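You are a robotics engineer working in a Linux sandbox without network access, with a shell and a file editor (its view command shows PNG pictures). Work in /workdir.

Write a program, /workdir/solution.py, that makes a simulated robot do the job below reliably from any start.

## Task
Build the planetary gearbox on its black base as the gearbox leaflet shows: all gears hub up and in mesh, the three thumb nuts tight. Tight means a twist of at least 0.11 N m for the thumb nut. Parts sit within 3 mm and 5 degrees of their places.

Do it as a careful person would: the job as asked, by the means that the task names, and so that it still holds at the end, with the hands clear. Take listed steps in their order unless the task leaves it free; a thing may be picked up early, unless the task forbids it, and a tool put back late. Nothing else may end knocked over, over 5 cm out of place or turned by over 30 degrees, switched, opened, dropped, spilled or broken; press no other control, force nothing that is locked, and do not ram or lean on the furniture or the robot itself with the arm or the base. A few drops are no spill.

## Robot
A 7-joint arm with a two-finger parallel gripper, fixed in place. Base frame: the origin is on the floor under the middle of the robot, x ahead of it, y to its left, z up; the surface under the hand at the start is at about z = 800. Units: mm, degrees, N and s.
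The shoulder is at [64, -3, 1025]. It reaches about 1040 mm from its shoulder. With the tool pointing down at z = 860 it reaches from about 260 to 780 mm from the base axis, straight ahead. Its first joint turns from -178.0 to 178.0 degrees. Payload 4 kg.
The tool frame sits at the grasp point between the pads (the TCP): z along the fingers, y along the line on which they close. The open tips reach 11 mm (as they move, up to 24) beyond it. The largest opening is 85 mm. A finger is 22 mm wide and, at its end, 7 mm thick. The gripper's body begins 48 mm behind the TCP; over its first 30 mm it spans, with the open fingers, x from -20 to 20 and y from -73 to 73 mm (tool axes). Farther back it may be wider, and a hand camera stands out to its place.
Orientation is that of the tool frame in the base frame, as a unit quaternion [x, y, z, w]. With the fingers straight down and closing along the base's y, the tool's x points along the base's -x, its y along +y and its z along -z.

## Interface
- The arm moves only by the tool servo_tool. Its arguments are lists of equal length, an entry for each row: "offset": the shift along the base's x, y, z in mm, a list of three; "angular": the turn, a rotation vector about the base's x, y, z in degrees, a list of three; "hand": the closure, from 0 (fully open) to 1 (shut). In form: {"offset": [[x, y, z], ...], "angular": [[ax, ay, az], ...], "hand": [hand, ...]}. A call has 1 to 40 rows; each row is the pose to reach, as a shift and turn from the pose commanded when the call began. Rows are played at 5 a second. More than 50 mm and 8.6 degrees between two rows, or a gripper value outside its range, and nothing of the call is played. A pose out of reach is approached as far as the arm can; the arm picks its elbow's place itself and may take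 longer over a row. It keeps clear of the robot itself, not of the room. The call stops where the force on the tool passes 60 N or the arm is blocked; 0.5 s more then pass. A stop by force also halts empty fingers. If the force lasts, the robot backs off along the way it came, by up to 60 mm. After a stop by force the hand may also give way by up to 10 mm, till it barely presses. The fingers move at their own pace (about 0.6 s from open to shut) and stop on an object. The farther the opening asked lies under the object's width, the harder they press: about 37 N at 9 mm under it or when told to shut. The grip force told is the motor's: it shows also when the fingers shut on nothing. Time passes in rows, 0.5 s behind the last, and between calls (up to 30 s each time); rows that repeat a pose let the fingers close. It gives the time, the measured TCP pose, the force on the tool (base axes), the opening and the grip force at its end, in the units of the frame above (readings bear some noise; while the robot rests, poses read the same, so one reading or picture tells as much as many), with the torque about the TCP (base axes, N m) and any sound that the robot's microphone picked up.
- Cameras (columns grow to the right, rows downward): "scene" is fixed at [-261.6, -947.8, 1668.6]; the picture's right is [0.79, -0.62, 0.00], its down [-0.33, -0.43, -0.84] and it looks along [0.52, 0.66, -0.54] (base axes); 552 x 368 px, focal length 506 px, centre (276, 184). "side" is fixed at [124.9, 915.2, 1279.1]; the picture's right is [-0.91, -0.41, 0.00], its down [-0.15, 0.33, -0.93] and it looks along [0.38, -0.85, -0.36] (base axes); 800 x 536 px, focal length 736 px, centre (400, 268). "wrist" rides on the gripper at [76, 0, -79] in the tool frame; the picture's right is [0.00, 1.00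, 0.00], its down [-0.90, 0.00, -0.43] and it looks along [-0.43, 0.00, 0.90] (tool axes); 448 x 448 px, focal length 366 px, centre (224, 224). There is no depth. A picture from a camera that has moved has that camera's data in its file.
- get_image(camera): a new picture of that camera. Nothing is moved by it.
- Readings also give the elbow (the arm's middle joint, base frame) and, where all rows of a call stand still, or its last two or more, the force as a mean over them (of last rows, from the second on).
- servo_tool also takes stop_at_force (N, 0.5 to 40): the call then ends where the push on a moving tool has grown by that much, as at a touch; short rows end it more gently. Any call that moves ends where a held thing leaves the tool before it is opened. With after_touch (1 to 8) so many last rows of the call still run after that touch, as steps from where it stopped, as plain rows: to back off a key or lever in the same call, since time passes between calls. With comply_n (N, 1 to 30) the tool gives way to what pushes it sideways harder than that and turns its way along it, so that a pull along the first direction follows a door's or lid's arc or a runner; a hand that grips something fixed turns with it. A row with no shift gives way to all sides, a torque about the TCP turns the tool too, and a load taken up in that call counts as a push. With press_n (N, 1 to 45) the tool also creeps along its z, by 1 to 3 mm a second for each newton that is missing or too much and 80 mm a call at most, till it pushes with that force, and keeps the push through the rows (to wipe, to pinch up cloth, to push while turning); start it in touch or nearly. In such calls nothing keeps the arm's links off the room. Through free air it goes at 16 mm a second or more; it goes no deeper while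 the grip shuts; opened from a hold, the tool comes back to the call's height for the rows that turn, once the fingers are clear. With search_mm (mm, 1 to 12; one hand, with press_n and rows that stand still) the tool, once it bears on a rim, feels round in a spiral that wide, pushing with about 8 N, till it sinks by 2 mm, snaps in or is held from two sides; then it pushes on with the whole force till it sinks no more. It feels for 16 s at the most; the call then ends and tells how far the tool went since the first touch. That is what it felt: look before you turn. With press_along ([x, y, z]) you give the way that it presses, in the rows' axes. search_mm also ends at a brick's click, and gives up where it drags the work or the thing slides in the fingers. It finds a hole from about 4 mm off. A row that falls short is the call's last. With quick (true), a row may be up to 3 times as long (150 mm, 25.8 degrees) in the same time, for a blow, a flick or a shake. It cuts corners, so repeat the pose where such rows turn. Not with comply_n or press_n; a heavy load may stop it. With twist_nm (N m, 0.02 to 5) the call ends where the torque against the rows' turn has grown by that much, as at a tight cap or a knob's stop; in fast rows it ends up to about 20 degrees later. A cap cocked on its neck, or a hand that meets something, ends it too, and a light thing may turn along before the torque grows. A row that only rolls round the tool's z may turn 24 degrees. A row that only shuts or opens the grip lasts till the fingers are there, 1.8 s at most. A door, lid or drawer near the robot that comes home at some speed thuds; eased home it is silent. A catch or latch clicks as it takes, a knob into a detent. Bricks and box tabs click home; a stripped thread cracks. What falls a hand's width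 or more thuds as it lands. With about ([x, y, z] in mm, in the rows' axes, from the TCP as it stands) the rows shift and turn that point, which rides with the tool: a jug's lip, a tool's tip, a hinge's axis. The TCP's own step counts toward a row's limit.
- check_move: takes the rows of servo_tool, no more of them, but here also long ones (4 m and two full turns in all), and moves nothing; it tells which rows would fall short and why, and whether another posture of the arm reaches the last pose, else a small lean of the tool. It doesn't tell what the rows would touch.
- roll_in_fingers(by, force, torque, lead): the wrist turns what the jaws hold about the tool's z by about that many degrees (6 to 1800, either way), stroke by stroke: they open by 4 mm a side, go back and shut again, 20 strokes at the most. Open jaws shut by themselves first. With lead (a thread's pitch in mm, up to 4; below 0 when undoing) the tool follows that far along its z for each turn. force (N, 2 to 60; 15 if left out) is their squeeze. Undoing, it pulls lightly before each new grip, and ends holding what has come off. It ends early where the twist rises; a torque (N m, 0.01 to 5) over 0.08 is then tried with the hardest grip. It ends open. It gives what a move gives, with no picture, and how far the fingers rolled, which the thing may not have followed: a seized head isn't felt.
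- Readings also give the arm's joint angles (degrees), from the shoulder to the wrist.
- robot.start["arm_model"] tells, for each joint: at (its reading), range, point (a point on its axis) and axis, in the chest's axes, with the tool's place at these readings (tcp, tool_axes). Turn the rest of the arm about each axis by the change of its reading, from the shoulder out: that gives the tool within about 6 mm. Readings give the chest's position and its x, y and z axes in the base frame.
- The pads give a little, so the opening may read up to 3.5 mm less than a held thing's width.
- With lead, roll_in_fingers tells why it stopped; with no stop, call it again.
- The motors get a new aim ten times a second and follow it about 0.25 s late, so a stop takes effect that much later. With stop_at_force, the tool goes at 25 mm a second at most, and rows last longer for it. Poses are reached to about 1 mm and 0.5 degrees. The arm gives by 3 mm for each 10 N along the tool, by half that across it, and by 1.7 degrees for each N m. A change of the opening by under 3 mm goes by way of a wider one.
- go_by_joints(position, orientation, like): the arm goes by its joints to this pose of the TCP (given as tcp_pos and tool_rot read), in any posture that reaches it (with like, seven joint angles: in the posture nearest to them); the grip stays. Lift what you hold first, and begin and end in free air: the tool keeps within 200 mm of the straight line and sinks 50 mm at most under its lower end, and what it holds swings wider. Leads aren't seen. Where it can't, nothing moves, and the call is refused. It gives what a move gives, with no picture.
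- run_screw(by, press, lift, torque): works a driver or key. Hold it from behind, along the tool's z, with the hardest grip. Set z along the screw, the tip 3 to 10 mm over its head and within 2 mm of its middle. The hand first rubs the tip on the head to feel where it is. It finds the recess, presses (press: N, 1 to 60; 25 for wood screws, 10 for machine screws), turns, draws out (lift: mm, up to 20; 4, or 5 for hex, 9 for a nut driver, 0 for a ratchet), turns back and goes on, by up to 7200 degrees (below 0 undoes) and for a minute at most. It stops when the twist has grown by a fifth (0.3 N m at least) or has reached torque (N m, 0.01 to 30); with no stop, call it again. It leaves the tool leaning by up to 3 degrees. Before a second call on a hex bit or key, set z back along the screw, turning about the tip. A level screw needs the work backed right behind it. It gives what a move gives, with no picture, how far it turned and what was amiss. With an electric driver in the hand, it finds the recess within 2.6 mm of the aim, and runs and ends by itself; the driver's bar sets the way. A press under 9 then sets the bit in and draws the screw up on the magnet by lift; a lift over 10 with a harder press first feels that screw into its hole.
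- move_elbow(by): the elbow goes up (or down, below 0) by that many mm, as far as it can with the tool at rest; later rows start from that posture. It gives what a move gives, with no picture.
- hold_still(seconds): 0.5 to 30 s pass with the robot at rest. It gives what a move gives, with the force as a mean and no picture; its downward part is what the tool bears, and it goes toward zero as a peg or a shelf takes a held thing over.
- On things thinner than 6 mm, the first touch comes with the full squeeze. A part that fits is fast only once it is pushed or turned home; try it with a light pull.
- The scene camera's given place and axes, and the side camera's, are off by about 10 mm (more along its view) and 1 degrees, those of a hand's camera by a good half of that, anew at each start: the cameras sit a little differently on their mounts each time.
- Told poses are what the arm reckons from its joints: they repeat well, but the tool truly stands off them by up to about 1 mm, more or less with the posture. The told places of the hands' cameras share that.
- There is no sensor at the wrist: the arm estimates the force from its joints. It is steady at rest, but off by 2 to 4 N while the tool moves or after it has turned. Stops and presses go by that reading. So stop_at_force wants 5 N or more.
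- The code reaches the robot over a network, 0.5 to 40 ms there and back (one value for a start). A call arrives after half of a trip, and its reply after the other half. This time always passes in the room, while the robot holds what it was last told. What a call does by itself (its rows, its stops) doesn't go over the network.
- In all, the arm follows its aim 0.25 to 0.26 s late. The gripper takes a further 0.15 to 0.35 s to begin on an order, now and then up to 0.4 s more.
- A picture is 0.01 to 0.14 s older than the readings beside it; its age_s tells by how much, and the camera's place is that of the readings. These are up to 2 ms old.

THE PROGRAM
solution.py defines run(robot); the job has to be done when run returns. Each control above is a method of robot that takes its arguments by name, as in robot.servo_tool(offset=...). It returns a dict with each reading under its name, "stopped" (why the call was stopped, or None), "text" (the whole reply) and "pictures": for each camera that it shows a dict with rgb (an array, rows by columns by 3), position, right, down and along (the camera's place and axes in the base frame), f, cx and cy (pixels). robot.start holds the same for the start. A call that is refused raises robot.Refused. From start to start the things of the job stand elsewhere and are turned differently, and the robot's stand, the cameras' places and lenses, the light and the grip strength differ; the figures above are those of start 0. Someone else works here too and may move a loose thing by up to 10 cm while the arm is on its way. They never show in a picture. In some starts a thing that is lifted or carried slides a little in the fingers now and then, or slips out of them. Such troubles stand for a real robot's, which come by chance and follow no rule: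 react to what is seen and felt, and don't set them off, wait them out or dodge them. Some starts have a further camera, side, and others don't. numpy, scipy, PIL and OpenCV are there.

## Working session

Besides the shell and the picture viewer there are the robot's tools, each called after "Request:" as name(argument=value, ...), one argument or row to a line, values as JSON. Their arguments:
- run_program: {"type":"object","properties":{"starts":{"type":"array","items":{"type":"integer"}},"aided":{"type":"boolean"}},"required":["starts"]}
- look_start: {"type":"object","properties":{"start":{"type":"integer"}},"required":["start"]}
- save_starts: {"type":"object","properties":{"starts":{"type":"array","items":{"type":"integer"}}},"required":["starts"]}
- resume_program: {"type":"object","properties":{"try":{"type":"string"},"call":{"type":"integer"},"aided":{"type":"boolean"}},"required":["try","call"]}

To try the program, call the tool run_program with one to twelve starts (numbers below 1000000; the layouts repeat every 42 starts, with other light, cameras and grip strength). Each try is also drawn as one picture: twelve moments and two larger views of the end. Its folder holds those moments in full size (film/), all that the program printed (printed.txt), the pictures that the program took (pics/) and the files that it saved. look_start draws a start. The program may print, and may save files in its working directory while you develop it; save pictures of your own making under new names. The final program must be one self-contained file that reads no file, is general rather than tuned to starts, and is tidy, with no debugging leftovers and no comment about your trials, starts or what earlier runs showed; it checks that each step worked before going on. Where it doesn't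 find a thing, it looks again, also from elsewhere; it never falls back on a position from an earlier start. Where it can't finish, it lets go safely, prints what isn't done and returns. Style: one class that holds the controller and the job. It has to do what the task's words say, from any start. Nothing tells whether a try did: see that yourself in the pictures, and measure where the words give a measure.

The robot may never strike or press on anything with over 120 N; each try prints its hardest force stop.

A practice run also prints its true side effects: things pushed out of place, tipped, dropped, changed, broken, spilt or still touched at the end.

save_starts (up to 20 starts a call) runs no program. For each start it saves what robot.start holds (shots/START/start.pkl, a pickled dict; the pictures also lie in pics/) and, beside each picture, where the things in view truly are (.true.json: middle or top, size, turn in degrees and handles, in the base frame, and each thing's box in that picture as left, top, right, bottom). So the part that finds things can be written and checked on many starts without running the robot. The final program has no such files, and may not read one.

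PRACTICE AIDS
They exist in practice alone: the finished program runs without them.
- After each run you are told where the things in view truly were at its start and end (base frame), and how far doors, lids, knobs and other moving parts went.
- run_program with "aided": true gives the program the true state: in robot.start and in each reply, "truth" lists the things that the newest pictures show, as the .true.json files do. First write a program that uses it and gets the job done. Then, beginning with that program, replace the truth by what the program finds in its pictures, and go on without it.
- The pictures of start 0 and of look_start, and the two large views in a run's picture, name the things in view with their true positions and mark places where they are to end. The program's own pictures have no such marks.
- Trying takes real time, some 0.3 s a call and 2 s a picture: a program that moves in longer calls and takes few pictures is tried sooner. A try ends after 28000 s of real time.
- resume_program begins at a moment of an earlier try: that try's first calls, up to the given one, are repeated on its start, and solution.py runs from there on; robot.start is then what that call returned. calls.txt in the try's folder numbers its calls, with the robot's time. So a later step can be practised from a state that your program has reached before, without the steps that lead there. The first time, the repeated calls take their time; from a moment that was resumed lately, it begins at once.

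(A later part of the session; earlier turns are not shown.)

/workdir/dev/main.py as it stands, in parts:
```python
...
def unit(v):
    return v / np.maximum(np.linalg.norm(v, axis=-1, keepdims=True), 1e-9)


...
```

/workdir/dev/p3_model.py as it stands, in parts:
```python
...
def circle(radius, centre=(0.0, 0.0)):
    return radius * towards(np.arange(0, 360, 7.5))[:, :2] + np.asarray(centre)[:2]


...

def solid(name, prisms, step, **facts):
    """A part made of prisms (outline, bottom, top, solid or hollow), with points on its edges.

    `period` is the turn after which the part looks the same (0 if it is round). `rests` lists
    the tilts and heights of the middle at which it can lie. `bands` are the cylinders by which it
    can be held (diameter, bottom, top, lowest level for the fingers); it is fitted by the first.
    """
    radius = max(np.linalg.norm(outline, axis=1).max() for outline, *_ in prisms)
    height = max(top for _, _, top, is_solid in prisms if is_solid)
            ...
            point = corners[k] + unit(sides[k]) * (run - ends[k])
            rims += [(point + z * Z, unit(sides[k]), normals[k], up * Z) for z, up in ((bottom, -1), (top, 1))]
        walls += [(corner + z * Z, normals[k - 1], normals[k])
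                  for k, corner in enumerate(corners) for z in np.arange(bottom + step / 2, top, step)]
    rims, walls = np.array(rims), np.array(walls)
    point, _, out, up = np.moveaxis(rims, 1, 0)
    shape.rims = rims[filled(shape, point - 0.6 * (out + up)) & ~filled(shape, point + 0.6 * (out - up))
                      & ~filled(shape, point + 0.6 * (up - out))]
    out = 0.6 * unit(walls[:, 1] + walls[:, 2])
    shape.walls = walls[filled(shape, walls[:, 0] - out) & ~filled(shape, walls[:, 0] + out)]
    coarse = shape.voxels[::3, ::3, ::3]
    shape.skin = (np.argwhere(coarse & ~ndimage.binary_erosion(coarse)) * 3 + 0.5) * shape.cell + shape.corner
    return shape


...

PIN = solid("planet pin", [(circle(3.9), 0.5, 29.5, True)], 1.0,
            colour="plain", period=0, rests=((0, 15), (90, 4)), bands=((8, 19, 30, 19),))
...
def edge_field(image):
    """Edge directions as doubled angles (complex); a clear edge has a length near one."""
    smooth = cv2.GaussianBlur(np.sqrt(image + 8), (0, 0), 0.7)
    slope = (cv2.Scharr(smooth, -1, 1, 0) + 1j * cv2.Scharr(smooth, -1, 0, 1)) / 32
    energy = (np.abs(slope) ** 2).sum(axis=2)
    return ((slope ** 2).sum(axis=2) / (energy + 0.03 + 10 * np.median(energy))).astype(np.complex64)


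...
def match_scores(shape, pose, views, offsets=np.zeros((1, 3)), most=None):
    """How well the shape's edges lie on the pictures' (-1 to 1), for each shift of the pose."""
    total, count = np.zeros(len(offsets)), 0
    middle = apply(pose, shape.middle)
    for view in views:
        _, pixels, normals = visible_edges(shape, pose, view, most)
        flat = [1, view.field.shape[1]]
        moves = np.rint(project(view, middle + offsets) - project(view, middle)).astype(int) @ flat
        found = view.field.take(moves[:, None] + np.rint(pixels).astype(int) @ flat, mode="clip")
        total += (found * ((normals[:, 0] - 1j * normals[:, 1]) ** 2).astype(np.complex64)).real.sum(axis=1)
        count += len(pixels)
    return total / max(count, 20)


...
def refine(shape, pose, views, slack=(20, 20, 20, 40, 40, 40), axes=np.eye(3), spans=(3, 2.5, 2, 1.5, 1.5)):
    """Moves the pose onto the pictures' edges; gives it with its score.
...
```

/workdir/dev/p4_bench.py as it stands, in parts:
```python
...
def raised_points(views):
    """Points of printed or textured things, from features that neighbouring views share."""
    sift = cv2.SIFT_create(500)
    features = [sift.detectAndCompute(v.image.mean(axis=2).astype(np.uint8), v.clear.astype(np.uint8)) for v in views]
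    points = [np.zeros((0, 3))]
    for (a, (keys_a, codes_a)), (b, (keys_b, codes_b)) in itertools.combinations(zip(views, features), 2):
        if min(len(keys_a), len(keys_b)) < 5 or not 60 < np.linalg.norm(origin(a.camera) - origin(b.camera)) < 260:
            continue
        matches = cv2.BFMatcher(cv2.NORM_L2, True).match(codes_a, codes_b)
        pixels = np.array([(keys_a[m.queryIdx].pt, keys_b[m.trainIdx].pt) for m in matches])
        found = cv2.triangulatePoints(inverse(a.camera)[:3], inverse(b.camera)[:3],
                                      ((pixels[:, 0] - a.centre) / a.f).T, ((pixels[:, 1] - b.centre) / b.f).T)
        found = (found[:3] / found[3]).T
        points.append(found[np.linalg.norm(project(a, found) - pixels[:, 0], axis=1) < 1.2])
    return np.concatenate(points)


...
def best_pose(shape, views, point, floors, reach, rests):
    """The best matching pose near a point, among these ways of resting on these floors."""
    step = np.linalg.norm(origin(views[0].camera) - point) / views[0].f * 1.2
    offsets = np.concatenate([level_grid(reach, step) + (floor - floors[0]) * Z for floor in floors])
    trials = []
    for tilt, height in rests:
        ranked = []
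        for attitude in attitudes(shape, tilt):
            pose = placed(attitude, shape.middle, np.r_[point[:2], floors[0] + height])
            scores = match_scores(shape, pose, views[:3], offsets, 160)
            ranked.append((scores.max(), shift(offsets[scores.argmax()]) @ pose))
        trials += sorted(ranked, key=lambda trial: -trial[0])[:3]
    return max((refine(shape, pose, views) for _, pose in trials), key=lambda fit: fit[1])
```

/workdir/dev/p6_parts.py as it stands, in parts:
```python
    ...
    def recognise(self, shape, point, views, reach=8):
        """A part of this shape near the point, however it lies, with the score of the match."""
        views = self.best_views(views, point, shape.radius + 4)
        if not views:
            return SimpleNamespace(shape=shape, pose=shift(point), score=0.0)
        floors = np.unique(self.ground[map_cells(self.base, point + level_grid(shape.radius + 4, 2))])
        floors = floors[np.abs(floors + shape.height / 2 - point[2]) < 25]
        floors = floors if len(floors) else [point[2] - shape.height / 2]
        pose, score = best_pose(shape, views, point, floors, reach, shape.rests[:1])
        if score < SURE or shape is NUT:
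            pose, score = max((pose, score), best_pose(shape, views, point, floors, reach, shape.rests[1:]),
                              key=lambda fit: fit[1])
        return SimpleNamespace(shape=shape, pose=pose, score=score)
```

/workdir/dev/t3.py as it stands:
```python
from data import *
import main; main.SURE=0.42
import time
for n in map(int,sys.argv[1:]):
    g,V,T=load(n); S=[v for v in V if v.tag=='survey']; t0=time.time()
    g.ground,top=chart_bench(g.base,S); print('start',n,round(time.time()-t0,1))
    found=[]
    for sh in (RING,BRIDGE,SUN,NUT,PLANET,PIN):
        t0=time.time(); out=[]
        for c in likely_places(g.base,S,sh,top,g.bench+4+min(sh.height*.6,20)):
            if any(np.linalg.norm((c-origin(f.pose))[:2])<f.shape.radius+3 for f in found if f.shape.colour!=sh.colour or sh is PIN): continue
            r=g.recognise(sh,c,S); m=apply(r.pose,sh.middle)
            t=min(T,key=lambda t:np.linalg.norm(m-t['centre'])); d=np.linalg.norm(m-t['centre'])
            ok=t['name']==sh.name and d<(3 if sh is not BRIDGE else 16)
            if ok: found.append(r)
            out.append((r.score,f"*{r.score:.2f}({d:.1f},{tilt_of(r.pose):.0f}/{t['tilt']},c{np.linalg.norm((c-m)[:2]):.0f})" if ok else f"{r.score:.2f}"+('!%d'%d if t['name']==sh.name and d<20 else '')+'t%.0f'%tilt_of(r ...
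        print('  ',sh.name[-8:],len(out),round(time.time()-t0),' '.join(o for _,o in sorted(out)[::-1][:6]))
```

View /tmp/a.png

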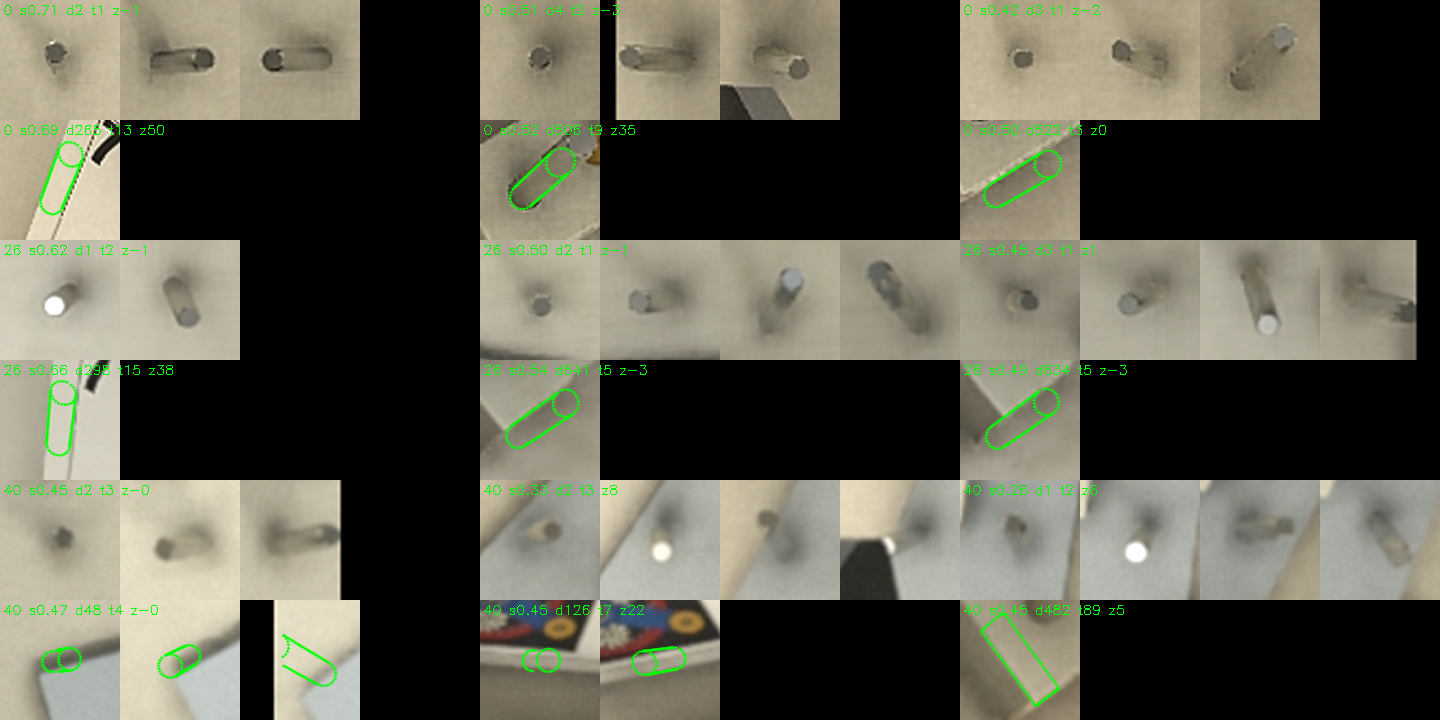

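```bash
cd /workdir/dev; python3 - <<'E'
s=open('p3_model.py').read()
def rep(a,b):
    global s
    assert a in s,a; s=s.replace(a,b)
rep("def solid(name, prisms, step, **facts):","def solid(name, prisms, step, bevel=0.0, **facts):")
rep("    out = 0.6 * unit(walls","    shape.rims[:, 0] += bevel * (shape.rims[:, 3] - shape.rims[:, 2])\n    out = 0.6 * unit(walls")
rep("[(circle(3.9), 0.5, 29.5, True)], 1.0,","[(circle(3.9), 0.6, 29.4, True)], 0.8, bevel=0.45,")
rep("(0, 0), 0.7)","(0, 0), 0.8)")
rep("energy + 0.03 + 10 * np.median(energy)","energy + 0.01 + 5 * np.median(energy)")
rep("""        total += (found * ((normals[:, 0] - 1j * normals[:, 1]) ** 2).astype(np.complex64)).real.sum(axis=1)
        count += len(pixels)
    return total / max(count, 20)""","""        wanted = (normals[:, 0] - 1j * normals[:, 1]) ** 2
        weights = 1 / (3 + (np.outer(wanted, wanted.conj()).real > 0.8).sum(axis=1))
        total += (found @ (wanted * weights).astype(np.complex64)).real
        count += weights.sum()
    return total / max(count, 2)""")
rep('''for each shift of the pose."""''','''for each shift of the pose.

    Every direction of edge counts alike, so that a long straight edge is no match.
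    """''')
open('p3_model.py','w').write(s)
s=open('p4_bench.py').read()
rep("    return max((refine(shape, pose, views) for _, pose in trials), key=lambda fit: fit[1])",
"""    slack = (9, 9, 0.5, 1, 1, 20) if shape is PIN else (9, 9, 2, 9, 9, 20)
    return max((refine(shape, pose, views, slack) for _, pose in trials), key=lambda fit: fit[1])""")
rep("SIFT_create(500)","SIFT_create(700, contrastThreshold=0.02)")
open('p4_bench.py','w').write(s)
s=open('p6_parts.py').read()
rep("        if not views:\n","        if len(views) < 2:\n")
rep("floors[np.abs(floors + shape.height / 2 - point[2]) < 25]","floors[(floors < point[2] + 3) & (floors > point[2] - shape.height / 2 - 22)]")
open('p6_parts.py','w').write(s)
E
sed -i 's/d<(3 if/d<(4.5 if/; s/main.SURE=0.42/main.SURE=0.47/' t3.py
export OMP_NUM_THREADS=1 OPENBLAS_NUM_THREADS=1; python3 t3.py 0 2 5 33 1 > /tmp/o1 & (sleep 2; python3 t3.py 11 15 26 40 > /tmp/o2); wait; cat /tmp/o1 /tmp/o2 | grep -v "ing gear\|bridge"
```

```text
start 0 1.8
   sun gear 5 5 *0.48(1.1,0/0,c2) 0.25t89 0.20t89 0.18t93 0.00t0
   humb nut 5 2 *0.88(1.8,8/0,c1) *0.85(1.0,7/0,c1) *0.63(1.6,88/90,c1) 0.50t43 0.00t0
   net gear 5 1 *0.57(1.4,1/0,c1) *0.56(1.3,1/0,c4) *0.54(2.6,1/0,c1) 0.00t0 0.00t0
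   anet pin 28 2 *0.67(2.0,1/0,c2) *0.60(1.5,0/0,c3) 0.34t1 *0.33(1.7,1/0,c3) 0.33t91 0.31t90
start 2 1.8
   sun gear 5 6 *0.43(1.6,27/28,c3) 0.24t87 0.19t92 0.18t80 0.00t0
   humb nut 5 2 *0.93(1.5,15/0,c2) *0.90(0.9,6/0,c1) *0.62(0.9,47/48,c1) 0.34t170 0.00t0
   net gear 6 2 *0.59(2.4,0/0,c2) *0.57(1.7,0/0,c3) *0.55(1.5,0/0,c3) 0.20t65 0.00t0 0.00t0
   anet pin 27 2 *0.60(1.6,0/0,c0) *0.46(1.7,1/0,c2) 0.32t1 0.29t2 0.28t90 0.28t90
start 5 1.7
   sun gear 4 6 *0.35(2.0,2/0,c5) 0.26t84 0.19t85 0.12t121
   humb nut 4 2 *0.92(2.4,14/0,c2) *0.88(1.3,11/0,c2) *0.87(2.0,16/0,c2) 0.33t175
   net gear 6 5 *0.57(1.7,1/0,c3) *0.50(1.8,2/0,c2) *0.48(2.0,1/0,c1) 0.12t114 0.11t91 0.08t84
   anet pin 34 3 *0.60(0.6,1/0,c1) *0.50(2.5,0/0,c3) *0.44(0.8,1/0,c2) 0.33t90 0.29t90 0.28t90
start 33 2.1
   sun gear 4 6 *0.33(2.4,1/0,c1) 0.23t117 0.15t121 0.14t128
   humb nut 4 2 *0.86(2.7,10/0,c2) *0.84(3.6,18/0,c2) *0.84(2.4,12/0,c1) 0.39t149
   net gear 7 6 *0.53(1.8,1/0,c2) *0.48(1.4,1/0,c2) *0.47(0.9,2/0,c2) 0.16t76 0.14t90 0.10t92
   anet pin 33 3 *0.74(0.8,1/0,c2) *0.53(2.6,1/0,c1) *0.39(1.8,0/0,c3) 0.30t90 0.29t90 0.27t90
start 11 1.9
   sun gear 4 6 *0.41(1.6,29/28,c2) 0.21t85 0.19t89 0.16t92
   humb nut 4 2 *0.91(3.0,17/0,c3) *0.86(2.4,15/0,c2) *0.68(2.0,86/90,c2) 0.44t171
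   net gear 6 4 *0.57(1.5,1/0,c2) *0.57(2.7,0/0,c2) *0.55(1.5,1/0,c1) 0.14t88 0.07t133 0.00t0
   anet pin 30 2 *0.59(1.5,1/0,c1) *0.59(1.3,1/0,c1) 0.40t90 0.31t91 0.29t90 0.29t2
start 15 1.9
   sun gear 4 6 *0.44(1.3,1/0,c1) 0.24t86 0.21t83 0.18t120
   humb nut 4 2 *0.91(2.1,7/0,c2) *0.85(1.8,5/0,c1) *0.84(2.5,11/0,c1) 0.36t156
   net gear 5 6 *0.64(2.0,0/0,c1) *0.53(1.6,33/34,c3) *0.42(2.0,29/28,c1) 0.08t121 0.00t0
   anet pin 32 3 *0.74(1.3,0/0,c1) *0.59(1.5,0/0,c1) *0.54(1.1,0/0,c4) 0.30t90 0.30t1 0.29t90
start 26 1.7
   sun gear 5 6 *0.42(0.4,1/0,c2) 0.20t85 0.19t90 0.17t122 0.00t0
   humb nut 5 2 *0.87(0.9,10/0,c2) *0.87(1.7,7/0,c1) *0.85(1.5,179/180,c1) 0.44t49 0.00t0
   net gear 6 4 *0.57(1.6,1/0,c1) *0.54(0.8,1/0,c1) *0.52(1.0,1/0,c1) 0.15t91 0.07t93 0.00t0
   anet pin 32 2 *0.71(1.3,0/0,c2) *0.49(1.0,0/0,c1) *0.46(2.1,1/0,c1) 0.31t90 0.30t90 0.26t90
start 40 2.0
   sun gear 5 8 *0.24(1.2,32/28,c0) 0.22t121 0.16t31 0.15t124 0.00t0
   humb nut 5 2 *0.81(3.1,9/0,c1) *0.80(1.8,16/0,c2) *0.77(2.0,9/0,c0) 0.41t174 0.00t0
   net gear 6 8 *0.36(1.0,1/0,c3) *0.34(1.2,6/0,c2) *0.26(0.8,37/36,c5) 0.10t34 0.06t64 0.00t0
   anet pin 25 2 *0.49(1.3,1/0,c1) *0.42(2.4,1/0,c1) *0.38(2.5,1/0,c2) 0.31t90 0.26t90 0.23t1Traceback (most recent call last):
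  File "/workdir/dev/t3.py", line 6, in <module>
    g.ground,top=chart_bench(g.base,S); print('start',n,round(time.time()-t0,1))
    ^^^^^^^^^^^^
TypeError: cannot unpack non-iterable NoneType object
```

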